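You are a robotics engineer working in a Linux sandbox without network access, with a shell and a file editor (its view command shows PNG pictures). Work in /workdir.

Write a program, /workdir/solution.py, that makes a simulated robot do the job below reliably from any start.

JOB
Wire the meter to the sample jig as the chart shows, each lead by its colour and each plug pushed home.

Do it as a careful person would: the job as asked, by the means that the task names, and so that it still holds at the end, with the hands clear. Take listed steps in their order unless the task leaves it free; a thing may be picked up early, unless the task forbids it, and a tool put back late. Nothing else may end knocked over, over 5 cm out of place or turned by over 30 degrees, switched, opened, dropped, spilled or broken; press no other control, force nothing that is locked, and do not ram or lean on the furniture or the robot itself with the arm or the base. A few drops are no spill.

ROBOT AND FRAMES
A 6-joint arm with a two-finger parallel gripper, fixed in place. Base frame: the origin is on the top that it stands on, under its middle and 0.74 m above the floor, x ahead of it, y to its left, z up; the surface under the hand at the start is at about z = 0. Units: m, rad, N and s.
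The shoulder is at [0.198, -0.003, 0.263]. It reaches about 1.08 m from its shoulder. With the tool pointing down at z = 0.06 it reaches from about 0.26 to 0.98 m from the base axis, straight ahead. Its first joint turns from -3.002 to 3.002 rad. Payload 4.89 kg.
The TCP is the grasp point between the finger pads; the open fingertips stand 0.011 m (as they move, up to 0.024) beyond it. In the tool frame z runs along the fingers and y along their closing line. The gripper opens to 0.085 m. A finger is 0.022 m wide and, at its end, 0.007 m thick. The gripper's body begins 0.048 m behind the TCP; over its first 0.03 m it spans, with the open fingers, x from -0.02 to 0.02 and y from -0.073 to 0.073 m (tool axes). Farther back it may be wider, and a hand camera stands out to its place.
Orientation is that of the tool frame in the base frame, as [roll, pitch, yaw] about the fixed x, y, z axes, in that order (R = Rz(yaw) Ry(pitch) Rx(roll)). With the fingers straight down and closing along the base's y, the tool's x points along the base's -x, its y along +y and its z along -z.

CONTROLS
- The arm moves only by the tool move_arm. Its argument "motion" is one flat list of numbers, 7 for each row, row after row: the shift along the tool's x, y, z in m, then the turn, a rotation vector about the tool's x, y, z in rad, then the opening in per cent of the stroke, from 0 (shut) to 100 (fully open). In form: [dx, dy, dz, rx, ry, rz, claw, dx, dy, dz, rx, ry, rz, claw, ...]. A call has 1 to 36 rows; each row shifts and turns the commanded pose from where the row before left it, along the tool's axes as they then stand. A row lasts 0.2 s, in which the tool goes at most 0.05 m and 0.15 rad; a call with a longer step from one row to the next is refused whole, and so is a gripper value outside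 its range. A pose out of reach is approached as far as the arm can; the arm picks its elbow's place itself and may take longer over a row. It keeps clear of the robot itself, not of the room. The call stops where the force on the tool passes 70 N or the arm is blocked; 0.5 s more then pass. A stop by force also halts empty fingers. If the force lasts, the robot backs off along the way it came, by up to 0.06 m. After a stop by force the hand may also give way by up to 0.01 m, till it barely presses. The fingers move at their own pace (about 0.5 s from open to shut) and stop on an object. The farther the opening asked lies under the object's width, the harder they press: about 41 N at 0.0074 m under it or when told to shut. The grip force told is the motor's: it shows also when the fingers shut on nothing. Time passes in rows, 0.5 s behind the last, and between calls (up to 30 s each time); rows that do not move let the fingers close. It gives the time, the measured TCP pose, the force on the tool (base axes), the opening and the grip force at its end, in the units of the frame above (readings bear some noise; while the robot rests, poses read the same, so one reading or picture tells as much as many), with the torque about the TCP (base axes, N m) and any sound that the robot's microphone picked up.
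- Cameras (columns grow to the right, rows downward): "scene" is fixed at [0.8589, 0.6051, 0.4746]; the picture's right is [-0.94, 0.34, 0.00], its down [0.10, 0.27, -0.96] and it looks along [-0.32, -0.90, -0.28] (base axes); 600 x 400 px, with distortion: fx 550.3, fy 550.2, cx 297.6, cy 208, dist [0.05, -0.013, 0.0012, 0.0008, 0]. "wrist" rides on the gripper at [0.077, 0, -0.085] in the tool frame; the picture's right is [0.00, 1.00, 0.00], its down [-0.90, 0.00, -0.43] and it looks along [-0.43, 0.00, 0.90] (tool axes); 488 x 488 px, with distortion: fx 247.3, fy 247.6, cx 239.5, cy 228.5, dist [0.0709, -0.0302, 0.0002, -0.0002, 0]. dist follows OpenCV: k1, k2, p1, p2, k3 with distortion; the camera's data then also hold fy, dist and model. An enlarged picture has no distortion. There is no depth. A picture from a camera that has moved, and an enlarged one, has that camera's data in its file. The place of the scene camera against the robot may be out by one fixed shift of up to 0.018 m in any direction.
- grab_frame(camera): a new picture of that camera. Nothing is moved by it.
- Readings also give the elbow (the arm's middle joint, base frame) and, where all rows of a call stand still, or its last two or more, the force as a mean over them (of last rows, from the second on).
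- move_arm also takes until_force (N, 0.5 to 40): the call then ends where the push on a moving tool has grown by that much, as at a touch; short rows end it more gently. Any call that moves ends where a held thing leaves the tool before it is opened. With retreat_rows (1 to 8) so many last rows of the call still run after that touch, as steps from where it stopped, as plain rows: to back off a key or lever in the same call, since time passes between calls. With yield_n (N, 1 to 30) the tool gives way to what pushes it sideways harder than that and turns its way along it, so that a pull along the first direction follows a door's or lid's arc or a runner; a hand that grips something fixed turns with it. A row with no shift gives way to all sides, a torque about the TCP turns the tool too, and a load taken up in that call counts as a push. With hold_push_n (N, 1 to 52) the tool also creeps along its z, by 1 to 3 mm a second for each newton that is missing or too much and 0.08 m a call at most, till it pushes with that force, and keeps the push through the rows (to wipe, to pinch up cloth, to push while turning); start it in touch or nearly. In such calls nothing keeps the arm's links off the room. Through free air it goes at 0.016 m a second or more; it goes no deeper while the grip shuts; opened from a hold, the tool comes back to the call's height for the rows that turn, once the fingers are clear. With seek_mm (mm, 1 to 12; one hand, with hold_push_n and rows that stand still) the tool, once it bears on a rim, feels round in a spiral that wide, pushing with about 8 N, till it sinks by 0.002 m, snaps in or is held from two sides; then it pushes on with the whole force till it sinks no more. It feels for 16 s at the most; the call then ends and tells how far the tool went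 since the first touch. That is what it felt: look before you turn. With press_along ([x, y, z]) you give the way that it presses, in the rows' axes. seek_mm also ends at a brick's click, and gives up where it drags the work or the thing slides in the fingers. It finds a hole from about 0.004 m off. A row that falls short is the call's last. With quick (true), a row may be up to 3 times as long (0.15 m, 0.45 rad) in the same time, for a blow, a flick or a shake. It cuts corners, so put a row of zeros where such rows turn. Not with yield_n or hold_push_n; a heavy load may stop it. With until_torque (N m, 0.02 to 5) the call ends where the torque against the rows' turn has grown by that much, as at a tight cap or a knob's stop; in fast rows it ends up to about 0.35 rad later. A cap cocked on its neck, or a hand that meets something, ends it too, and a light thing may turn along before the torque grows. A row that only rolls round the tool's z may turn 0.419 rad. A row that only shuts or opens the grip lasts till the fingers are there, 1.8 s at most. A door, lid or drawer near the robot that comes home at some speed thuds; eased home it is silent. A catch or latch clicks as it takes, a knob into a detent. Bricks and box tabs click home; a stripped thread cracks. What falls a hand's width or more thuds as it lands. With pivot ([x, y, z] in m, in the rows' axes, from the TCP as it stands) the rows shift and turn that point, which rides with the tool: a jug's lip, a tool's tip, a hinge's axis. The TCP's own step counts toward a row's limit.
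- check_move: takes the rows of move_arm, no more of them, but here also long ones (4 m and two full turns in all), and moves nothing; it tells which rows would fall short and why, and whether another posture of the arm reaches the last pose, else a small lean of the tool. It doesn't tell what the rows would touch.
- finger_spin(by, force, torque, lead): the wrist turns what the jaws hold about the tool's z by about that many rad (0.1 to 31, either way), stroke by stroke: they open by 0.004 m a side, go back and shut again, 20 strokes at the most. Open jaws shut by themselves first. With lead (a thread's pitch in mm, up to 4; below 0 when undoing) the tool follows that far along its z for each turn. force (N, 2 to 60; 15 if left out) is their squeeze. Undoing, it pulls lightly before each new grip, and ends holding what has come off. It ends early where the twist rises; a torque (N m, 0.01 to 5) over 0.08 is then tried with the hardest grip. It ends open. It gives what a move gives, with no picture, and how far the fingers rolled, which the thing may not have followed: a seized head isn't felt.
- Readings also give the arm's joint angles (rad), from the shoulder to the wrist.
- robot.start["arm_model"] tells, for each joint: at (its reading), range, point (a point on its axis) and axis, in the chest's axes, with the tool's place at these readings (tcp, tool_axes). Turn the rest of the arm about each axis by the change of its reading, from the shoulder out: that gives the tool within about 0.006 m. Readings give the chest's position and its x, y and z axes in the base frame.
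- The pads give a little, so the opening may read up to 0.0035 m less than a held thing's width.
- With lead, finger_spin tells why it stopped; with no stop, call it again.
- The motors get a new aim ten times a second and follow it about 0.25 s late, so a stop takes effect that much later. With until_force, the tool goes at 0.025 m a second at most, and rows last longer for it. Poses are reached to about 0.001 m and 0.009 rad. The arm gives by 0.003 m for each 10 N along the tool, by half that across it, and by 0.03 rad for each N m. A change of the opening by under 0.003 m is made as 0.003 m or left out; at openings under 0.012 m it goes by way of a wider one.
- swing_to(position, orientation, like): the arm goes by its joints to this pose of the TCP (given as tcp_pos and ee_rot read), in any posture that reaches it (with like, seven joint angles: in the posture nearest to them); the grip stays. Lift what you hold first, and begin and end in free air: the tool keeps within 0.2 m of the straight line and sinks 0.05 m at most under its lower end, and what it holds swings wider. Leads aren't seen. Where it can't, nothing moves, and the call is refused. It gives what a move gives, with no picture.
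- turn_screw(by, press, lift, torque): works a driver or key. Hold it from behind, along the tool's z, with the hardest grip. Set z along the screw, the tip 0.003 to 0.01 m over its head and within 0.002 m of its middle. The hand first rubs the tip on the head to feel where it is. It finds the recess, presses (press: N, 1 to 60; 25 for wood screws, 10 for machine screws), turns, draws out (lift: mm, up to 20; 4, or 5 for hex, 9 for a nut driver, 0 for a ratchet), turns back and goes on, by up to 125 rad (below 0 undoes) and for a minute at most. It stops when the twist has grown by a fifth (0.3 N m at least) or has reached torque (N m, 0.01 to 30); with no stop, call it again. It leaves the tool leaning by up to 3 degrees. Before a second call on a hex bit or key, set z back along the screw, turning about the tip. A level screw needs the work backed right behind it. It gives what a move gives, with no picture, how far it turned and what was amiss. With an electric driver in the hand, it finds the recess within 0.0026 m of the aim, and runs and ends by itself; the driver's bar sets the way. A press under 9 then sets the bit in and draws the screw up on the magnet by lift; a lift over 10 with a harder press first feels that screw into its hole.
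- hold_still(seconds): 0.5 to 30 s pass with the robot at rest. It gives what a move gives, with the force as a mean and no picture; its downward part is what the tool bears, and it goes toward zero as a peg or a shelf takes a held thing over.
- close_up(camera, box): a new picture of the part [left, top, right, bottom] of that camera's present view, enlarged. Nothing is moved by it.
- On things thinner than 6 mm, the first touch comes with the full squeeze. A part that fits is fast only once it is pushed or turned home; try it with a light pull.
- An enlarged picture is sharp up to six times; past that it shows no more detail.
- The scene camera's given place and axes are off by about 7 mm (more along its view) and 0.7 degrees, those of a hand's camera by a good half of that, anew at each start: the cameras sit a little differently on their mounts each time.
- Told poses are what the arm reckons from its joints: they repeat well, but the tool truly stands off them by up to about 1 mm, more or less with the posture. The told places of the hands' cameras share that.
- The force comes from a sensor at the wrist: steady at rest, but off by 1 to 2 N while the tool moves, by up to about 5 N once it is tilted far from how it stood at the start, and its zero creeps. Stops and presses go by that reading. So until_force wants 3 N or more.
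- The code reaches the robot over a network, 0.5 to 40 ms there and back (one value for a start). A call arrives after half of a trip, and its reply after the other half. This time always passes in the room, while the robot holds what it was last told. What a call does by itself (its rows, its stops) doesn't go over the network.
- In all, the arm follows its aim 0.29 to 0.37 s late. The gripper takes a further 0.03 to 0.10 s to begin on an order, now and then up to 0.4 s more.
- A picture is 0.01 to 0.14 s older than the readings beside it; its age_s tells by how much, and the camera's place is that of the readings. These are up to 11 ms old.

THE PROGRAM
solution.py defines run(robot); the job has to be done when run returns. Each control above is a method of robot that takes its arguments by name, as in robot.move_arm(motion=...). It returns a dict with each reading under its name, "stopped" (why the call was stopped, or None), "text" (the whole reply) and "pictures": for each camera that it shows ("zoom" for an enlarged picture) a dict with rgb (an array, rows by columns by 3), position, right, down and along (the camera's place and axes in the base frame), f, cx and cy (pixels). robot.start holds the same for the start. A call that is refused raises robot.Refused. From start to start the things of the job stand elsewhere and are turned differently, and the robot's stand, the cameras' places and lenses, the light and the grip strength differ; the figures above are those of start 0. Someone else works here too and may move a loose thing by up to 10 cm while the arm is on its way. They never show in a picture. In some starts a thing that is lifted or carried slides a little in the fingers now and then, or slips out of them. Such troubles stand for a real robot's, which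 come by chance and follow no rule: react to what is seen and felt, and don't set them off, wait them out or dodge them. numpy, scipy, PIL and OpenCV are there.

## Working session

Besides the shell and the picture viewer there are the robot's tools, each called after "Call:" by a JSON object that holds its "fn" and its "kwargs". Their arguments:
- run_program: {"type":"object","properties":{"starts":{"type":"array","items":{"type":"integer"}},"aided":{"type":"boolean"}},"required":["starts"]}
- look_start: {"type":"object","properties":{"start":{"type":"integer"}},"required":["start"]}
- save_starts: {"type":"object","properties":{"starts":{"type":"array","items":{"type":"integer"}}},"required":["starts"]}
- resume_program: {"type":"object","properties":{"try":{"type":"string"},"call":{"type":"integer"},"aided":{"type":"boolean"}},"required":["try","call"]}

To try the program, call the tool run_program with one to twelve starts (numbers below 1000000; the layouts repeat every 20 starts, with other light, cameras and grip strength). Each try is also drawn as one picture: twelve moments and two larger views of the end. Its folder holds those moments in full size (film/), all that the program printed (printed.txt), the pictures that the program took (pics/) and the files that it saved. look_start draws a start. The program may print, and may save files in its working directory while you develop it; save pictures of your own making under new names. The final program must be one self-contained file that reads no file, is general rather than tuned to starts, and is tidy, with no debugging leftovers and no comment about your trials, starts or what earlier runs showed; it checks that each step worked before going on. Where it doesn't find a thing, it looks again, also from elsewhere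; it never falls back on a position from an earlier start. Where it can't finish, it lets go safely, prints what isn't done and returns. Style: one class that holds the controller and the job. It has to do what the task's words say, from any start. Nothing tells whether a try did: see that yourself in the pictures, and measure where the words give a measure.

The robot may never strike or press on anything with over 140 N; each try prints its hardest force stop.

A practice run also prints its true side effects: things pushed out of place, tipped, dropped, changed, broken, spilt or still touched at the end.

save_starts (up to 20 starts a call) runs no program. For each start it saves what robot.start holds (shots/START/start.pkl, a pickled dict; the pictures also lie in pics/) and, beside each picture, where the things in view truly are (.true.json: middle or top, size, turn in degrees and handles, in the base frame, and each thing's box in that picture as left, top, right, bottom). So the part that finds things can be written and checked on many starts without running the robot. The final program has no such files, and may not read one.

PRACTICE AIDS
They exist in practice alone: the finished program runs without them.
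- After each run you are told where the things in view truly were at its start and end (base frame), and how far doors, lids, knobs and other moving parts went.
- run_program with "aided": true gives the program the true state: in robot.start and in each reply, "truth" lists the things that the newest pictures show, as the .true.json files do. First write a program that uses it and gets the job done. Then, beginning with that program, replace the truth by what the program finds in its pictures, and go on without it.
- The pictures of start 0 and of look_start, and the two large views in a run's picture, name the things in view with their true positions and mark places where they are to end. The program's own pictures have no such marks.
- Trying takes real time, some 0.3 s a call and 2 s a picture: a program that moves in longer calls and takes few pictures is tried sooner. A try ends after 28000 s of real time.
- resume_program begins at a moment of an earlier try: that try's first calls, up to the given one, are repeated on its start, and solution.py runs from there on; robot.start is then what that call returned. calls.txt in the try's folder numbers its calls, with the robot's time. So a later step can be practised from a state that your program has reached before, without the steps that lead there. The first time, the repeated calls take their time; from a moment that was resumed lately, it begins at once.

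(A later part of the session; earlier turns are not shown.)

```bash
cd /workdir && ls && ls src dev runs && wc -l src/* dev/*
```

```text
dev
pics
runs
shots
solution.py
src
start0
view
dev:
base.py
collect.py
e1.py
e2.py
e3.py
e4.py
geo.py
kin.py
lib.py
mo.py
mont.py
rings.py

runs:
002_start0
003_start15
004_start15
005_start0
006_start0
006_start19
007_start1
007_start2
007_start3
007_start4
007_start5
007_start6
007_start7
007_start8
007_start9

src:
a_head.py
b_hand.py
c_arm.py
d_move.py
  156 src/a_head.py
   30 src/b_hand.py
   74 src/c_arm.py
  161 src/d_move.py
   58 dev/base.py
   32 dev/collect.py
   13 dev/e1.py
   14 dev/e2.py
   23 dev/e3.py
    7 dev/e4.py
   22 dev/geo.py
   25 dev/kin.py
   11 dev/lib.py
   10 dev/mo.py
   13 dev/mont.py
   66 dev/rings.py
  715 total
```

```bash
cd /workdir && cat src/a_head.py src/b_hand.py
```

```text
"""Wires a meter to a sample jig with five banana leads, as the chart behind them shows."""

import cv2
import numpy as np
from scipy import ndimage
from scipy.optimize import least_squares, linear_sum_assignment
from scipy.spatial.transform import Rotation

UP = np.array([0.0, 0.0, 1.0])
STROKE = 0.085

# The two instruments: each has a row of five ringed sockets on a level panel.
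PITCH = 0.045
RING_RADIUS = 0.009
PANEL_HEIGHT = 0.05


def unit(vector):
    vector = np.asarray(vector, float)
    return vector / np.maximum(np.linalg.norm(vector, axis=-1, keepdims=True), 1e-12)


def norm(vector):
    return np.linalg.norm(vector, axis=-1)


def wrap(angle):
    return (angle + np.pi) % (2 * np.pi) - np.pi


def heading(vector):
    return np.arctan2(vector[..., 1], vector[..., 0])


def level(angle):
    """The level unit vector with this heading."""
    return np.stack([np.cos(angle), np.sin(angle), np.zeros_like(angle, dtype=float)], -1)


def dot(a, b):
    return np.sum(a * b, axis=-1)


def turned(vector, axis, angle):
    """The vector turned about a unit axis."""
    angle = np.asarray(angle)[..., None]
    along = axis * dot(axis, vector)[..., None]
    return along + (vector - along) * np.cos(angle) + np.cross(axis, vector) * np.sin(angle)


def angle_about(a, b, axis):
    """The turn about a unit axis that takes a to b."""
    return np.arctan2(dot(np.cross(a, b), axis), dot(a, b) - dot(a, axis) * dot(b, axis))


def attitude(yaw, tilt):
    """Tool axes with the camera's side toward yaw and the fingers swung that way by tilt."""
    yaw, tilt = np.broadcast_arrays(np.asarray(yaw, float), np.asarray(tilt, float))
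    ahead, sin, cos = level(yaw), np.sin(tilt)[..., None], np.cos(tilt)[..., None]
    x, z = cos * ahead + sin * UP, sin * ahead - cos * UP
    return np.stack([x, np.cross(z, x), z], -1)


def project(picture, points):
    """Pixel places of points given in the base frame."""
    local = (np.asarray(points, float) - picture["position"]) @ camera_axes(picture).T
    depth = np.maximum(local[..., 2], 1e-6)
    x, y = local[..., 0] / depth, local[..., 1] / depth
    k1, k2, p1, p2, k3 = picture.get("dist", np.zeros(5))
    r2 = np.minimum(x * x + y * y, 2.3)
    gain = 1 + r2 * (k1 + r2 * (k2 + r2 * k3))
    x, y = (x * gain + 2 * p1 * x * y + p2 * (r2 + 2 * x * x),
            y * gain + 2 * p2 * x * y + p1 * (r2 + 2 * y * y))
    return np.stack([picture["cx"] + picture["f"] * x,
                     picture["cy"] + picture.get("fy", picture["f"]) * y], -1)


def camera_axes(picture):
    return np.array([picture["right"], picture["down"], picture["along"]])


def remounted(picture, tool_axes, error):
    """The picture with its camera shifted and turned on the hand by error (six numbers)."""
    turn = Rotation.from_rotvec(tool_axes @ error[3:]).as_matrix()
    right, down, along = camera_axes(picture) @ turn.T
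    return dict(picture, position=picture["position"] + tool_axes @ error[:3],
                right=right, down=down, along=along)


def read_pixels(image, pixels):
    """Values of an image on a two-dimensional array of pixel places; zero outside it."""
    pixels = np.clip(pixels, -1e4, 1e4).astype(np.float32)
    return cv2.remap(image, pixels[..., 0], pixels[..., 1], cv2.INTER_LINEAR)


def in_view(picture, points, margin=0):
    pixels = project(picture, points)
    size = np.array(picture["rgb"].shape[1::-1])
    return np.all((pixels >= margin) & (pixels <= size - 1 - margin), axis=-1)


def plane_grid(origin, first, second, first_span, second_span, step):
    """Points of a plane, laid out as an image: rows along first, columns along second."""
    rows, columns = (np.arange(*span, step) for span in (first_span, second_span))
    return origin + rows[:, None, None] * first + columns[None, :, None] * second


def find_rings(picture, centre, reach, height):
    """Places of the socket rings that a picture shows round a centre."""
    span = (-reach, reach)
    grid = plane_grid(np.array([centre[0], centre[1], height]), *np.eye(3)[:2], span, span, 0.001)
    grey = read_pixels(picture["rgb"], project(picture, grid)).min(axis=2).astype(np.float32)
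    radius = np.hypot(*np.mgrid[-16:17, -16:17]) * 0.001
    ring = ((radius < RING_RADIUS) - 0.6 * (radius < 0.0033)).astype(np.float32)
    match = cv2.matchTemplate(grey, cv2.GaussianBlur(ring, (0, 0), 1.2), cv2.TM_CCOEFF_NORMED)
    match = np.pad(match, 16)
    return grid[(match == ndimage.maximum_filter(match, 15)) & (match > 0.85)]


def fit_ring(picture, centre):
    """The exact middle of the ring near centre, at that height; None if it isn't clearly seen."""
    centre = np.array(centre, float)
    grey = picture["rgb"].astype(np.float32).min(axis=2)
    spokes = level(np.linspace(0, 2 * np.pi, 72, endpoint=False))
    radii = np.arange(0.005, 0.014, 0.0001)
    design = np.c_[spokes[:, :2], np.ones(len(spokes))]
    for _ in range(4):
        points = centre + spokes[:, None] * radii[:, None]
        profile = read_pixels(grey, project(picture, points))
        bright, dark = np.percentile(profile[:, :10], 60), np.median(profile[:, -10:])
        if bright < 1.5 * dark + 10:
            return None
        share = np.clip(2 * (profile - dark) / (bright - dark) - 0.5, 0, 1)
        edge = radii[0] + share.sum(axis=1) * 0.0001
        weight = in_view(picture, points).all(axis=1) * (np.abs(edge - RING_RADIUS) < 0.0035) * 1.0
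        usable = weight.copy()
        for _ in range(6):
            fit = np.linalg.lstsq(design * weight[:, None], edge * weight, rcond=None)[0]
            miss = edge - design @ fit
            weight = usable / (1 + (miss / 0.0002) ** 2)
        centre[:2] += fit[:2]
    good = np.mean(usable * (np.abs(miss) < 0.0003)) > 0.7 and abs(fit[2] - RING_RADIUS) < 0.0008
    return centre if good else None


def find_rows(rings):
    """Full rows of five evenly spaced sockets among the rings."""
    rows = []
    for i, first in enumerate(rings):
        for last in rings[:i]:
            if abs(norm(last - first) - 4 * PITCH) < 0.4 * PITCH:
                row = np.linspace(first, last, 5)
                if norm(row[:, None] - rings).min(axis=1).max() < 0.004:
                    rows.append(row)
    return rows


# The hand, in tool axes.
CAMERA_PLACE = np.array([0.077, 0.0, -0.085])
SIGHT = unit([-0.25, 0.0, 0.97])  # a line of sight that passes clear of the fingers
FINGER_END = 0.024
FINGER_HALF_WIDTH = 0.011
FINGER_THICKNESS = 0.0075


def hand_spheres(opening):
    """Spheres (x, y, z, radius) that cover the hand at a small opening."""
    pad = opening / 2
    half = [(x, pad + 0.0035, 0.020, 0.004) for x in (-0.0075, 0.0075)]
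    half += [(x, pad + 0.007, z, 0.007) for x in (-0.005, 0.005) for z in (0.012, 0.002, -0.009)]
    for share in np.linspace(0, 1, 5):
        y, z = pad + 0.024 + share * (0.033 - pad), -0.027 - 0.042 * share
        half += [(x, y, z, 0.008) for x in (-0.006, 0.006)]
    half += [(x, 0.012, z, 0.011) for x in (-0.009, 0.009) for z in (-0.028, -0.048, -0.068)]
    half += [(0, 0.026, -0.085, 0.018), (-0.042, 0.008, -0.092, 0.013), (-0.042, 0.008, -0.112, 0.013)]
    spheres = half + [(x, -y, z, r) for x, y, z, r in half]
    spheres += [(0, 0, z, 0.041) for z in (-0.125, -0.16, -0.2)]
    spheres += [(0.079, 0, -0.099, 0.021), (0.053, 0, -0.115, 0.011), (0, 0, -0.255, 0.055)]
    return np.array(spheres)


def box_distance(points, boxes):
    """Distance of points from the nearest of some boxes, each given as (low corner, high corner)."""
    over = np.maximum(boxes[:, 0] - points[..., None, :], points[..., None, :] - boxes[:, 1])
    return (norm(np.maximum(over, 0)) + np.minimum(over.max(axis=-1), 0)).min(axis=-1)
```

```bash
cd /workdir && cat src/c_arm.py src/d_move.py dev/collect.py
```

```text
class Wiring:
    """The arm's controller and the wiring job."""

    def __init__(self, robot):
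        self.robot = robot
        self.reading = robot.start
        self.opening = float(np.clip(robot.start["gripper_width"], 0, STROKE))
        self.aim = self.measured()
        self.read_arm_model(robot.start)
        self.mount_error = np.zeros(6)
        self.set_up(robot.start)

    # ------------------------------------------------------------------ kinematics

    def read_arm_model(self, start):
        model = start["arm_model"]
        joints = norm(np.array(model["axis"])) > 0.5
        chest = np.array(start["chest axes"])
        offset = self.aim[0] - np.array(model["tcp"]) @ chest
        self.home = self.aim
        self.home_angles = np.array(model["at"])[joints]
        self.limits = np.array(model["range"])[joints]
        self.joint_points = np.array(model["point"])[joints] @ chest + offset
        self.joint_axes = unit(np.array(model["axis"])[joints] @ chest)

    def forward(self, angles):
        """TCP places, tool axes and points on the joints' axes for rows of joint angles."""
        turns = np.atleast_2d(angles) - self.home_angles
        rotation, shift = np.tile(np.eye(3), (len(turns), 1, 1)), np.zeros((len(turns), 3))
        points = []
        for point, axis, turn in zip(self.joint_points, self.joint_axes, turns.T):
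            points.append(rotation @ point + shift)
            rotation = rotation @ Rotation.from_rotvec(turn[:, None] * axis).as_matrix()
            shift = points[-1] - rotation @ point
        return rotation @ self.home[0] + shift, rotation @ self.home[1], np.stack(points, 1)

    def inverse(self, places, axes):
        """Joint angles for tool poses, in the posture of the start; NaN where out of reach."""
        places, axes = np.reshape(places, (-1, 3)), np.reshape(axes, (-1, 3, 3))
        p, a = self.joint_points, self.joint_axes
        normal = a[1]
        wrist_home = p[5] + a[5] * dot(p[4] - p[5], a[5])
        wrist = places + axes @ (self.home[1].T @ (wrist_home - self.home[0])) - p[0]
        with np.errstate(invalid="ignore"):
            side = np.sign(np.cross(wrist_home - p[0], normal)[2])
            swivel = np.arccos(dot(wrist_home - p[0], normal) / norm(wrist[:, :2]))
            base = wrap(heading(wrist) + side * swivel - heading(normal))
            wrist, x, z = (turned(vector, UP, -base) for vector in (
                wrist, axes @ (self.home[1].T @ a[4]), axes @ (self.home[1].T @ a[5])))
            link = np.sign(dot(a[4], np.cross(normal, a[5]))) * unit(np.cross(normal, z))
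            span = wrist + p[0] + link * dot(p[4] - wrist_home, a[4]) - p[1]
            upper, lower, length = (norm(np.cross(vector, normal))
                                    for vector in (p[2] - p[1], p[3] - p[2], span))
            bend_home = angle_about(p[2] - p[1], p[3] - p[2], normal)
            bend = np.sign(bend_home) * np.arccos(
                (length ** 2 - upper ** 2 - lower ** 2) / (2 * upper * lower))
        lift = angle_about(p[2] - p[1], span, normal) - np.arctan2(
            lower * np.sin(bend), upper + lower * np.cos(bend))
        pitch = angle_about(a[4], link, normal)
        turns = np.stack([base * a[0, 2], lift, (bend - bend_home) * dot(a[2], normal),
                          (pitch - lift - bend + bend_home) * dot(a[3], normal),
                          angle_about(turned(a[5], normal, pitch), z, link),
                          angle_about(link, x, z)], 1)
        middle = self.limits.mean(axis=1)
        return middle + wrap(self.home_angles + turns - middle)

    def slack(self, angles):
        """How far each row of joint angles is from a limit, a stretched arm or a straight wrist."""
        room = np.minimum(angles - self.limits[:, 0], self.limits[:, 1] - angles)
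        room[:, 2] = np.minimum(room[:, 2], angles[:, 2] - self.limits[2, 0] - 0.25)
        room[:, 4] = np.minimum(room[:, 4], np.abs(angles[:, 4]) - 0.3)
        return np.nan_to_num(room.min(axis=1), nan=-1.0)

    def clearance(self, angles, opening=0.02):
        """The least gap between the arm, at each row of joint angles, and the fixed things."""
        places, axes, joints = self.forward(np.nan_to_num(angles))
        hand = hand_spheres(opening)
        forearm_end = joints[:, 3] - 0.025 * unit(joints[:, 4] - joints[:, 3])
        links = [joints[:, 3] + share * (joints[:, 4] - joints[:, 3]) for share in (-0.3, 0.1, 0.55, 1)]
        links += [forearm_end + share * (joints[:, 2] - forearm_end) for share in (0.2, 0.4)]
        points = np.concatenate([places[:, None] + hand[:, :3] @ axes.transpose(0, 2, 1),
                                 np.stack(links, 1)], 1)
        radii = np.r_[hand[:, 3], np.full(len(links), 0.05)]
        gap = np.minimum(box_distance(self.on_bench(points), self.obstacles()),
                         box_distance(points, ROBOT_STAND)) - radii
        above_table = points[..., 2] - radii - self.origin[2]
        above_table[:, :len(hand)][:, hand[:, 2] > -0.02] = np.inf
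        return np.minimum(gap, above_table).min(axis=1)

    def workable(self, places, axes, margin=0.003, opening=0.02):
        """Which of these tool poses the arm can take without touching a fixed thing."""
        angles = self.inverse(places, axes)
        good = self.slack(angles) > 0.04
        if good.any():
            good[good] = self.clearance(angles[good], opening) > margin
        return good

    # ------------------------------------------------------------------ motion

    def measured(self):
        return (np.array(self.reading["tcp_pos"], float),
                Rotation.from_euler("xyz", self.reading["ee_rot"]).as_matrix())

    def follow(self, places, axes, **options):
        """Takes the tool through these poses, a row for each; tells why it stopped early, if so."""
        for first in range(0, len(places), 36):
            motion = []
            for place, frame in zip(places[first:first + 36], axes[first:first + 36]):
                motion += [*(self.aim[1].T @ (place - self.aim[0])),
                           *Rotation.from_matrix(self.aim[1].T @ frame).as_rotvec(),
                           100 * self.opening / STROKE]
                self.aim = place, frame
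            self.reading = self.robot.move_arm(motion=[float(x) for x in motion], **options)
            self.heard += self.reading["text"] if "heard" in self.reading["text"] else ""
            if self.reading["stopped"] or "out of reach" in self.reading["text"]:
                self.aim = self.measured()
                return self.reading["stopped"] or "out of reach"
        return None

    def glide(self, place, axes=None, step=0.02, **options):
        """Moves the tool along a straight line, by at most step in each row."""
        start, frame = self.aim
        turn = Rotation.from_matrix(frame.T @ (frame if axes is None else axes)).as_rotvec()
        rows = int(max(norm(place - start) / step, norm(turn) / 0.1)) + 1
        share = np.arange(1, rows + 1)[:, None] / rows
        return self.follow(start + share * (place - start),
                           frame @ Rotation.from_rotvec(share * turn).as_matrix(), **options)

    def rest(self, rows=1):
        """Lets the arm and the fingers come to rest, and takes the pose reached as the aim."""
        self.follow([self.aim[0]] * rows, [self.aim[1]] * rows)
        self.aim = self.measured()

    def set_opening(self, opening):
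        self.opening = opening
        self.rest()

    def joint_path(self, poses, speed=1.0):
        """Joint angles, a row for each step, from the present pose through these poses."""
        keys = self.inverse([pose[0] for pose in [self.aim] + poses],
                            [pose[1] for pose in [self.aim] + poses])
        if np.isnan(keys).any():
            return None
        fine = np.concatenate([np.linspace(a, b, 24, endpoint=False)
                               for a, b in zip(keys, keys[1:])] + [keys[-1:]])
        places, axes, _ = self.forward(fine)
        turns = Rotation.from_matrix(axes[:-1].transpose(0, 2, 1) @ axes[1:]).magnitude()
        effort = np.maximum(norm(np.diff(places, axis=0)) / 0.045, turns / 0.135) / speed
        done = np.r_[0, np.cumsum(effort + 1e-9)]
        pace = np.ones(int(done[-1]) + 3)
        pace[[0, -1]] = 0.4
        marks = np.cumsum(pace) * done[-1] / pace.sum()
        return np.stack([np.interp(marks, done, column) for column in fine.T], 1)

    def run_path(self, angles):
        places, axes, _ = self.forward(angles)
        return self.follow(places, axes)

    def travel(self, place, axes):
        """Goes to a pose over the top of whatever stands in the way."""
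        best = None
        for height in (0.0, 0.2, 0.26, 0.33, 0.42):
            vias = [self.raised(pose, height) for pose in (self.aim, (place, axes))]
            angles = self.joint_path(vias + [(place, axes)])
            if angles is None:
                continue
            gaps = self.clearance(angles)
            tips = self.forward(angles)[0]
            away = np.minimum(norm(tips - self.aim[0]), norm(tips - place))
            need = np.minimum(min(gaps[0], gaps[-1], 0.02) - 0.005 + 0.6 * away, TRAVEL_GAP)
            shortfall = np.max(need - gaps)
            if best is None or shortfall < best[0]:
                best = shortfall, angles, gaps.min()
            if shortfall <= 0:
                break
        if best is None or (best[0] > 0 and best[2] < 0):
            raise RuntimeError("there is no free way for the arm")
        if self.run_path(best[1]):
            raise RuntimeError("the arm was stopped on its way")

    def raised(self, pose, height):
        """The pose lifted to a height, and drawn in toward the base as far as reach demands."""
        place, axes = pose
        lifted = np.array([place[0], place[1], max(place[2], height)])
        inward = unit((self.joint_points[0] - place) * [1, 1, 0])
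        options = lifted + np.arange(0, 0.2, 0.02)[:, None] * inward
        good = self.slack(self.inverse(options, [axes] * len(options))) > -0.1
        return (options[good.argmax()] if good.any() and height > place[2] else place), axes

    # ------------------------------------------------------------------ looking

    def snapshot(self, points=None):
        """A wrist picture, enlarged round the points if some are given."""
        axes = self.measured()[1]
        if points is None:
            picture = self.robot.grab_frame(camera="wrist")["pictures"]["wrist"]
        else:
            size = np.array(self.lens["rgb"].shape[1::-1])
            pixels = project(self.expected_view(), points)
            half = np.clip(np.ptp(pixels, axis=0).max() / 2, size.min() / 12, size.min() / 2)
            middle = np.clip((pixels.min(axis=0) + pixels.max(axis=0)) / 2, half, size - half)
            box = [float(x) for x in np.r_[middle - half, middle + half]]
            picture = self.robot.close_up(camera="wrist", box=box)["pictures"]["zoom"]
        return remounted(picture, axes, self.mount_error)

    def expected_view(self):
        """The wrist camera's data for the present pose."""
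        place, axes = self.measured()
        turn = axes @ self.home[1].T
        right, down, along = camera_axes(self.lens) @ turn.T
        view = dict(self.lens, position=place + turn @ (self.lens["position"] - self.home[0]),
                    right=right, down=down, along=along)
        return remounted(view, axes, self.mount_error)

    def view_from(self, target, distance, direction, yaw=None):
        """Brings the wrist camera to look at a target from about this direction and distance."""
        yaws, tilts = (grid.ravel() for grid in np.meshgrid(
            np.arange(32) * np.pi / 16, np.arange(-0.6, 1.0, 0.1)))
        axes = attitude(yaws, tilts)
        sights = axes @ SIGHT
        for reach in distance * np.array([1.0, 1.25, 1.55]):
            places = target - reach * sights - axes @ CAMERA_PLACE
            cost = 4 * norm(sights + unit(direction))
            cost += 0.1 * norm(self.inverse(places, axes) - self.inverse(*self.aim))
            if yaw is not None:
                cost += np.abs(wrap(yaws - yaw))
            good = self.workable(places, axes, VIEW_GAP)
            if good.any() and cost[good].min() < 2.5:
                best = np.flatnonzero(good)[cost[good].argmin()]
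                self.travel(places[best], axes[best])
                self.rest()
                return True
        return False

    def set_up(self,start):
        self.lens=start['pictures']['wrist']; self.heard=''
    def on_bench(self,points):
        return (points-self.origin)@self.bench.T
    def obstacles(self):
        return np.array([[[-0.29,-0.15,-1],[0.29,0.046,0.056]],[[0.03,-0.13,-1],[0.27,-0.06,0.09]],[[-0.4,-0.6,-1],[0.4,-0.15,0.12]],[[-0.4,-0.6,-1],[0.4,-0.21,0.28]]])
ROBOT_STAND=np.array([[[-0.2,-0.2,-1],[0.22,0.2,0.11]]]); TRAVEL_GAP=0.06; VIEW_GAP=0.03
import pickle,time
def run(robot):
    w=Wiring(robot); t0=time.time(); D=dict(cal=[],map=[],plug=[])
    rows=find_rows(find_rings(robot.start['pictures']['scene'],w.aim[0],0.9,0.05))
    S=np.vstack(rows); S=S[np.argsort(S[:,1])]; u=unit(S[9]-S[0]); v=np.cross(u,UP)
    w.origin=S.mean(0)*[1,1,0]; w.bench=np.array([u,v,UP]); D['S']=S
    w.glide(np.r_[w.aim[0][:2],0.42],step=0.04)
    back=heading(-v)
    for k,yaw,tilt,d in [(7,0,0.0,0.33),(7,-1.4,0.1,0.2),(7,0,-0.5,0.2),(7,1.4,0.1,0.2),(7,0.2,0.9,0.21),(2,0.5,0.9,0.21),(2,1.4,0.0,0.2),(3,0,-0.1,0.36),(2,-1.2,0.0,0.2)]:
        R=attitude(back+yaw,tilt); p=S[k]-d*R@SIGHT-R@CAMERA_PLACE
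        if not w.workable(p,R,0.015)[0]: print('skip',k,yaw,tilt); continue
        w.travel(p,R); w.rest()
        D['cal'].append((w.measured(),w.snapshot(),w.snapshot(S[k]+np.outer([-0.08,0.08],u))))
    for uu in (-0.22,0.0,0.22):
        X=w.origin+uu*u+0.15*v
        print(w.view_from(X,0.36,UP,back))
        D['map'].append((w.measured(),w.snapshot(),w.snapshot(X+np.outer([-0.18,0.18],u))))
    r=robot.grab_frame(camera='scene'); D['truth']=r['truth']; D['scene']=r['pictures']['scene']
    P=sorted([t for t in r['truth'] if 'plug' in t['name']],key=lambda t:(np.dot(t['centre']-w.origin,u)>0,np.dot(t['centre'],v)))
    for t in P:
        X=np.array(t['centre']); L=[]
        for d in (UP,):
            if w.view_from(X,0.24,d+0.1*v): L.append((w.measured(),w.snapshot(X+0.07*np.array([u,-u,v,-v]))))
        D['plug'].append((t,L))
    pickle.dump(D,open('data.pkl','wb')); print('real',time.time()-t0)
```

```bash
cd /workdir && cat dev/lib.py dev/mo.py dev/rings.py dev/e3.py dev/base.py; cat shots/0/pics/000_scene.true.json | head -c 2500
```

```text
import pickle,glob,types,sys,os,time
for _f in sorted(glob.glob('/workdir/src/[ab]*.py')): exec(open(_f).read())
np.set_printoptions(precision=4,suppress=True,linewidth=200)
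def mont(ims,n,out,labels=None):
    h=max(i.shape[0] for i in ims); w=max(i.shape[1] for i in ims); L=[]
    for k,i in enumerate(ims):
        c=np.zeros((h,w,3),np.uint8); c[:i.shape[0],:i.shape[1]]=i[...,::-1] if i.ndim==3 else i[...,None]
        if labels: cv2.putText(c,str(labels[k]),(4,16),0,0.55,(255,0,255),2)
        L.append(c)
    while len(L)%n: L.append(np.zeros((h,w,3),np.uint8))
    cv2.imwrite(out,np.vstack([np.hstack(L[k:k+n]) for k in range(0,len(L),n)]))
import sys,cv2,numpy as np
out,n=sys.argv[1],int(sys.argv[2]); fs=sys.argv[3:]
ims=[cv2.imread(f) for f in fs]
h=max(i.shape[0] for i in ims); w=max(i.shape[1] for i in ims)
L=[]
for f,i in zip(fs,ims):
    c=np.zeros((h,w,3),np.uint8); c[:i.shape[0],:i.shape[1]]=i
    cv2.putText(c,f.split('/')[-1][:-4],(4,16),0,0.5,(255,0,255),1); L.append(c)
while len(L)%n: L.append(np.zeros((h,w,3),np.uint8))
cv2.imwrite(out,np.vstack([np.hstack(L[k:k+n]) for k in range(0,len(L),n)]))
import numpy as np, cv2
from scipy import ndimage
def project(pic,X):
    c=(np.asarray(X,float)-pic['position'])@np.array([pic['right'],pic['down'],pic['along']]).T
    d=np.maximum(c[...,2],1e-6); x,y=c[...,0]/d,c[...,1]/d
    k1,k2,p1,p2,k3=pic.get('dist',np.zeros(5)); r2=x*x+y*y; q=np.minimum(r2,2.3)
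    s=1+q*(k1+q*(k2+q*k3))
    return np.stack([pic['cx']+pic['f']*(x*s+2*p1*x*y+p2*(q+2*x*x)),pic['cy']+pic.get('fy',pic['f'])*(y*s+p1*(q+2*y*y)+2*p2*x*y)],-1)
def sample(pic,X,img=None):
    uv=np.clip(project(pic,X),-1e4,1e4).astype('f')
    return cv2.remap(pic['rgb'] if img is None else img,uv[...,0],uv[...,1],cv2.INTER_LINEAR)
def grid(c,hw,res,z):
    a=np.arange(-hw,hw+res/2,res); X,Y=np.meshgrid(c[0]+a,c[1]+a,indexing='ij'); return np.dstack([X,Y,np.full_like(X,z)])
def find_rings(pic,c,hw,z=0.054,thr=0.6):
    G=grid(c,hw,0.001,z); g=sample(pic,G).astype('f').min(2)
    a=np.arange(-16,17); r=np.hypot(*np.meshgrid(a,a)); T=cv2.GaussianBlur(((r<9)*(1-0.6*(r<3.3))).astype('f'),(0,0),1.2)
    s=cv2.matchTemplate(g,T,cv2.TM_CCOEFF_NORMED); s=np.pad(s,16)
    pk=np.argwhere((s==ndimage.maximum_filter(s,15))&(s>thr))
    return G[pk[:,0],pk[:,1]],s[pk[:,0],pk[:,1]]
def fit_ring(pic,c):
    c=np.array(c,float); g=pic['rgb'].astype('f').mean(2)
    an=np.linspace(0,2*np.pi,72,endpoint=False); d=np.c_[np.cos(an),np.sin(an),0*an]; rr=np.arange(0.0055,0.0135,0.0001)
    for _ in range(3):
        P=sample(pic,c+d[:,None]*rr[None,:,None],g); hi=np.median(P[:,:8]); lo=np.median(P[:,-8:])
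        if hi<lo*1.5+10: return None
        r=rr[0]+np.clip(((P-lo)/(hi-lo)-0.25)*2,0,1).sum(1)*0.0001
        A=np.c_[d[:,:2],np.ones(72)]; w=np.ones(72)
        for _ in range(4):
            x=np.linalg.lstsq(A*w[:,None],r*w,rcond=None)[0]; e=r-A@x; w=1/(1+(e/0.0003)**2)
        c[:2]+=x[:2]
    return c,x[2],np.percentile(np.abs(e),85)
from scipy.optimize import least_squares
from scipy.spatial.transform import Rotation as Rot
def find_row(pic):
    P,sc=find_rings(pic,(0.4,-0.3),0.8,thr=0.85); P=P[:,:2]
    best=None
    for i in range(len(P)):
        for j in range(len(P)):
            d=P[j]-P[i]; L=np.linalg.norm(d)
            if not 0.42<L<0.54: continue
            Q=P[i]+np.outer(np.array([0,45,90,135,180,300,345,390,435,480])/480,d)
            D=np.linalg.norm(Q[:,None]-P[None],axis=2); k=D.argmin(1); m=D.min(1)<0.007
            s=sc[k[m]].sum()
            if d[1]>0 and (best is None or s>best[0]): best=(s,Q)
    return np.c_[best[1],np.full(10,0.054)]
def fix(pic,tool,cal):
    R=tool; r=R@Rot.from_rotvec(cal[3:]).as_matrix()@R.T
    return dict(pic,position=pic['position']+R@cal[:3],right=r@pic['right'],down=r@pic['down'],along=r@pic['along'])
def ba(obs,S):
    def res(x):
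        X=x[6:].reshape(-1,3); e=[]
        for pic,R,k,uv in obs:
            p=fix(pic,R,x[:6]); e.append(((project(p,X[k])-uv)*np.linalg.norm(X[k]-p['position'],axis=1)[:,None]/p['f']).ravel()/0.0003)
        return np.r_[np.concatenate(e),x[:3]/0.004,x[3:6]/0.008,((X-S)/0.05).ravel()]
    r=least_squares(res,np.r_[np.zeros(6),S.ravel()],x_scale=0.001)
    return r.x[:6],r.x[6:].reshape(-1,3),r
def ba2(obs,S,sp=0.0005,sr=0.001):
    n=len(obs)
    def socks(y): return np.c_[np.vstack([y[0:2]+np.outer(np.arange(5)-2,y[2:4]),y[4:6]+np.outer(np.arange(5)-2,y[6:8])]),np.full(10,y[8])]
    def res(x):
        X=socks(x[6:15]); e=[]; N=x[15:].reshape(n,6)
        for (pic,R,k,uv),w in zip(obs,N):
            p=fix(pic,R,x[:6]+w); e.append(((project(p,X[k])-uv)*np.linalg.norm(X[k]-p['position'],axis=1)[:,None]/p['f']).ravel()/0.0001)
        return np.r_[np.concatenate(e),(np.linalg.norm(x[8:10])-0.045)/0.00005,x[:3]/0.004,x[3:6]/0.007,(N/np.repeat([sp,sr],3)).ravel()]
    r=least_squares(res,np.r_[np.zeros(6),S[2,:2],(S[3]-S[2])[:2],S[7,:2],(S[8]-S[7])[:2],S[0,2],np.zeros(6*n)],x_scale=0.001)
    return r.x[:6],socks(r.x[6:15]),r
def run(robot):
    np.set_printoptions(precision=4,suppress=True,linewidth=200)
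    b=B(robot); u=np.array([0,1.,0]); v=np.array([1.,0,0])
    S=np.array([[0.3814,-0.6905+0.045*i,0.05] for i in range(5)]+[[0.3814,-0.3905+0.045*i,0.05] for i in range(5)])
    a=np.radians(35)
    for end,k in ((0,1),(1,6)):
        c,P,_=truth(b.pic('scene'),'yellow')[end]; print(c,P)
        R=toolR(-P,-a); corner=c+P*(0.012-0.0225); corner[2]=0.001
        tcp=corner-R@[0.011,0,0.024]
        b.go(np.r_[b.p[:2],0.25]); 
        b.go(b.p,toolR(-v,0))
        b.go(tcp+0.15*Z,R,claw=30); b.go(tcp+0.02*Z,R); b.pic(); b.go(tcp+0.004*Z,R); b.go(tcp-0.006*Z,R,step=0.001,until_force=4); b.still(3)
        b.go(b.p+0.001*Z,R); b.scene(c,50)
        b.still(1,claw=0); b.pic(); b.scene(c,50)
        G=R.T@(np.r_[c[:2],0.0065]+0.028*P-b.p); print('tip',G)
        b.go(b.p+0.13*Z,R); b.pic('scene'); b.pic('wrist',[160,200,320,360])
        Ri=toolR(-v,np.pi/2-a)
        b.go(S[k]+0.08*Z-Ri@G,Ri); b.pic('scene'); 
        b.go(S[k]+0.008*Z-Ri@G,Ri); b.pic(); b.pic('wrist',[160,200,320,360]); print(truth(b.scene(S[k]+0.03*Z,60),'yellow'))
        b.go(S[k]-0.02*Z-Ri@G,Ri,step=0.001,until_force=5); print('tipz',b.p+b.R@G)
        b.still(3,hold_push_n=35,press_along=[float(x) for x in Ri.T@-Z],seek_mm=4); print('tipz',b.p+b.R@G)
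        print(truth(b.scene(S[k]+0.03*Z,60),'yellow'))
        b.still(1,claw=30); b.go(b.p-0.08*Ri[:,2]); print(truth(b.pic(),'yellow')); b.pic('scene')
import numpy as np, pickle, time, os
from scipy.spatial.transform import Rotation as Rot
Z=np.array([0,0,1.])
def unit(v):
    v=np.asarray(v,float); return v/np.linalg.norm(v)
def toolR(xdir,tilt):
    """x of the upright tool along xdir; tilt>0 swings the fingers toward xdir"""
    h=unit([xdir[0],xdir[1],0]); z=np.sin(tilt)*h-np.cos(tilt)*Z; x=np.cos(tilt)*h+np.sin(tilt)*Z
    return np.column_stack([x,np.cross(z,x),z])
class B:
    def __init__(s,robot):
        s.r=robot; s.last=robot.start; s.claw=min(100,robot.start['gripper_width']/0.085*100); s.log=[]
    @property
    def p(s): return np.array(s.last['tcp_pos'])
    @property
    def R(s): return Rot.from_euler('xyz',s.last['ee_rot']).as_matrix()
    def rows(s,p,R,step=0.045,ang=0.14,claw=None):
        p0,R0=s.p,s.R
        rv=Rot.from_matrix(R0.T@R).as_rotvec()
        n=max(1,int(np.ceil(max(np.linalg.norm(p-p0)/step,np.linalg.norm(rv)/ang))))
        out=[]
        for i in range(n):
            Ri=R0@Rot.from_rotvec(rv*i/n).as_matrix()
            out.append(list(Ri.T@(p-p0)/n)+list(rv/n)+[s.claw])
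        return out
    def go(s,p,R=None,step=0.045,ang=0.14,claw=None,**kw):
        if claw is not None: s.claw=claw
        rows=s.rows(np.asarray(p,float),s.R if R is None else R,step,ang)
        for i in range(0,len(rows),36):
            s.last=s.r.move_arm(motion=[float(v) for r in rows[i:i+36] for v in r],**kw)
            if s.last['stopped']: break
        s.show('go'); return s.last
    def still(s,n=1,claw=None,**kw):
        if claw is not None: s.claw=claw
        s.last=s.r.move_arm(motion=[0,0,0,0,0,0,s.claw]*n,**kw); s.show('still'); return s.last
    def show(s,t):
        print(t,s.last['text'].replace('\n',' | '))
    def pic(s,cam='wrist',box=None):
        r=s.r.grab_frame(camera=cam) if box is None else s.r.close_up(camera=cam,box=list(box))
        s.log.append((s.last,r)); return r
    def save(s,name='log.pkl'):
        pickle.dump(s.log,open(name,'wb'))
def brief(s,t):
    l=s.last; extra=[x for x in l['text'].split('\n') if x.split(':')[0] not in ('time_s','tcp_pos','ee_rot','wrist_force','moment','gripper_width','finger_force','joint angles','elbow','chest position','chest axes') and not x.startswith('joints allow')]
    print(t,l['time_s'],'p',l['tcp_pos'],'F',l['wrist_force'],'M',l['moment'],'w',l['gripper_width'],l['finger_force'],'q',l['joint angles'],l['stopped'],extra)
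B.show=brief
def scene(s,X,hw=75):
    uv=project(s.r.start['pictures']['scene'] if 'scene' in s.r.start.get('pictures',{}) else s.sc,np.array(X))
    x=np.clip(uv[0],hw,600-hw); y=np.clip(uv[1],hw*2/3,400-hw*2/3)
    return s.pic('scene',[x-hw,y-hw*2/3,x+hw,y+hw*2/3])
B.scene=scene
def truth(r,name):
    T=r['truth']; L=[t for t in T if t['name']==name+' lead']; out=[]
    for t in T:
        if t['name']==name+' plug':
            c=np.array(t['centre']); K=np.array(L[0]['corners']); k=K[np.linalg.norm(K-c,axis=1).argmin()]
            out.append((c,unit((c-k)*[1,1,0]) if t['tilt']>45 else -Z,t['tilt']))
    return out
{"time_s": 0.0, "things": [{"name": "red lead", "centre": [0.548, -0.596, 0.003], "corners": [[0.549, -0.838, 0.006], [0.549, -0.838, 0.006], [0.546, -0.354, 0.006], [0.546, -0.354, 0.006]], "top_z": 0.007, "box": [228, 225, 283, 294]}, {"name": "red plug", "centre": [0.549, -0.864, 0.007], "size": [0.013, 0.013, 0.056], "yaw": -9.0, "tilt": 90, "foot_top_z": [0.0, 0.013], "box": [223, 220, 230, 227]}, {"name": "red plug", "centre": [0.546, -0.328, 0.007], "size": [0.013, 0.013, 0.056], "yaw": -135.0, "tilt": 90, "foot_top_z": [0.0, 0.013], "box": [282, 293, 294, 307]}, {"name": "yellow lead", "centre": [0.572, -0.501, 0.003], "corners": [[0.573, -0.743, 0.006], [0.573, -0.743, 0.006], [0.571, -0.259, 0.006], [0.571, -0.259, 0.006]], "top_z": 0.007, "box": [227, 237, 288, 317]}, {"name": "yellow plug", "centre": [0.573, -0.769, 0.006], "size": [0.013, 0.013, 0.056], "yaw": 0.0, "tilt": 90, "foot_top_z": [-0.001, 0.014], "box": [222, 230, 229, 238]}, {"name": "yellow plug", "centre": [0.571, -0.233, 0.006], "size": [0.013, 0.013, 0.056], "yaw": -179.0, "tilt": 90, "foot_top_z": [-0.001, 0.014], "box": [287, 316, 299, 332]}, {"name": "blue lead", "centre":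 [0.436, -0.404, 0.003], "corners": [[0.483, -0.633, 0.006], [0.483, -0.633, 0.006], [0.404, -0.17, 0.006], [0.404, -0.17, 0.006]], "top_z": 0.007, "box": [272, 246, 393, 326]}, {"name": "blue plug", "centre": [0.48, -0.659, 0.006], "size": [0.013, 0.013, 0.056], "yaw": -7.0, "tilt": 90, "foot_top_z": [-0.001, 0.014], "box": [267, 239, 275, 247]}, {"name": "blue plug", "centre": [0.4, -0.144, 0.006], "size": [0.013, 0.013, 0.056], "yaw": -172.0, "tilt": 90, "foot_top_z": [-0.001, 0.014], "box": [392, 324, 414, 341]}, {"name": "black lead", "centre": [0.454, -0.494, 0.004], "corners": [[0.446, -0.733, 0.006], [0.465, -0.255, 0.006], [0.465, -0.255, 0.006], [0.446, -0.733, 0.006]], "top_z": 0.007, "box": [274, 232, 342, 310]}, {"name": "black plug", "centre": [0.446, -0.759, 0.006], "size": [0.013, 0.013, 0.056], "yaw": 180.0, "tilt": 90, "foot_top_z": [-0.001, 0.014], "box": [268, 226, 276, 234]}, {"name": "black plug", "centre": [0.461, -0.229, 0.006], "size": [0.013, 0.013, 0.056], "yaw": 6.0, "tilt": 90, "foot_top_z": [-0.001, 0.014], "box": [341, 309, 359, 323]}, {"name": "green lead", "centre": [0.391, -0.533, 0.003], "corners": [[0.4, -0.775, 0.006], [0.4, -0.775, 0.006], [0.382, -0.291, 0.006], [0.382, -0.291, 0.006]], "top_z": 0.007, "box": [286, 226, 372, 296]}, {"name": "green plug", "centre": [0.4
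```

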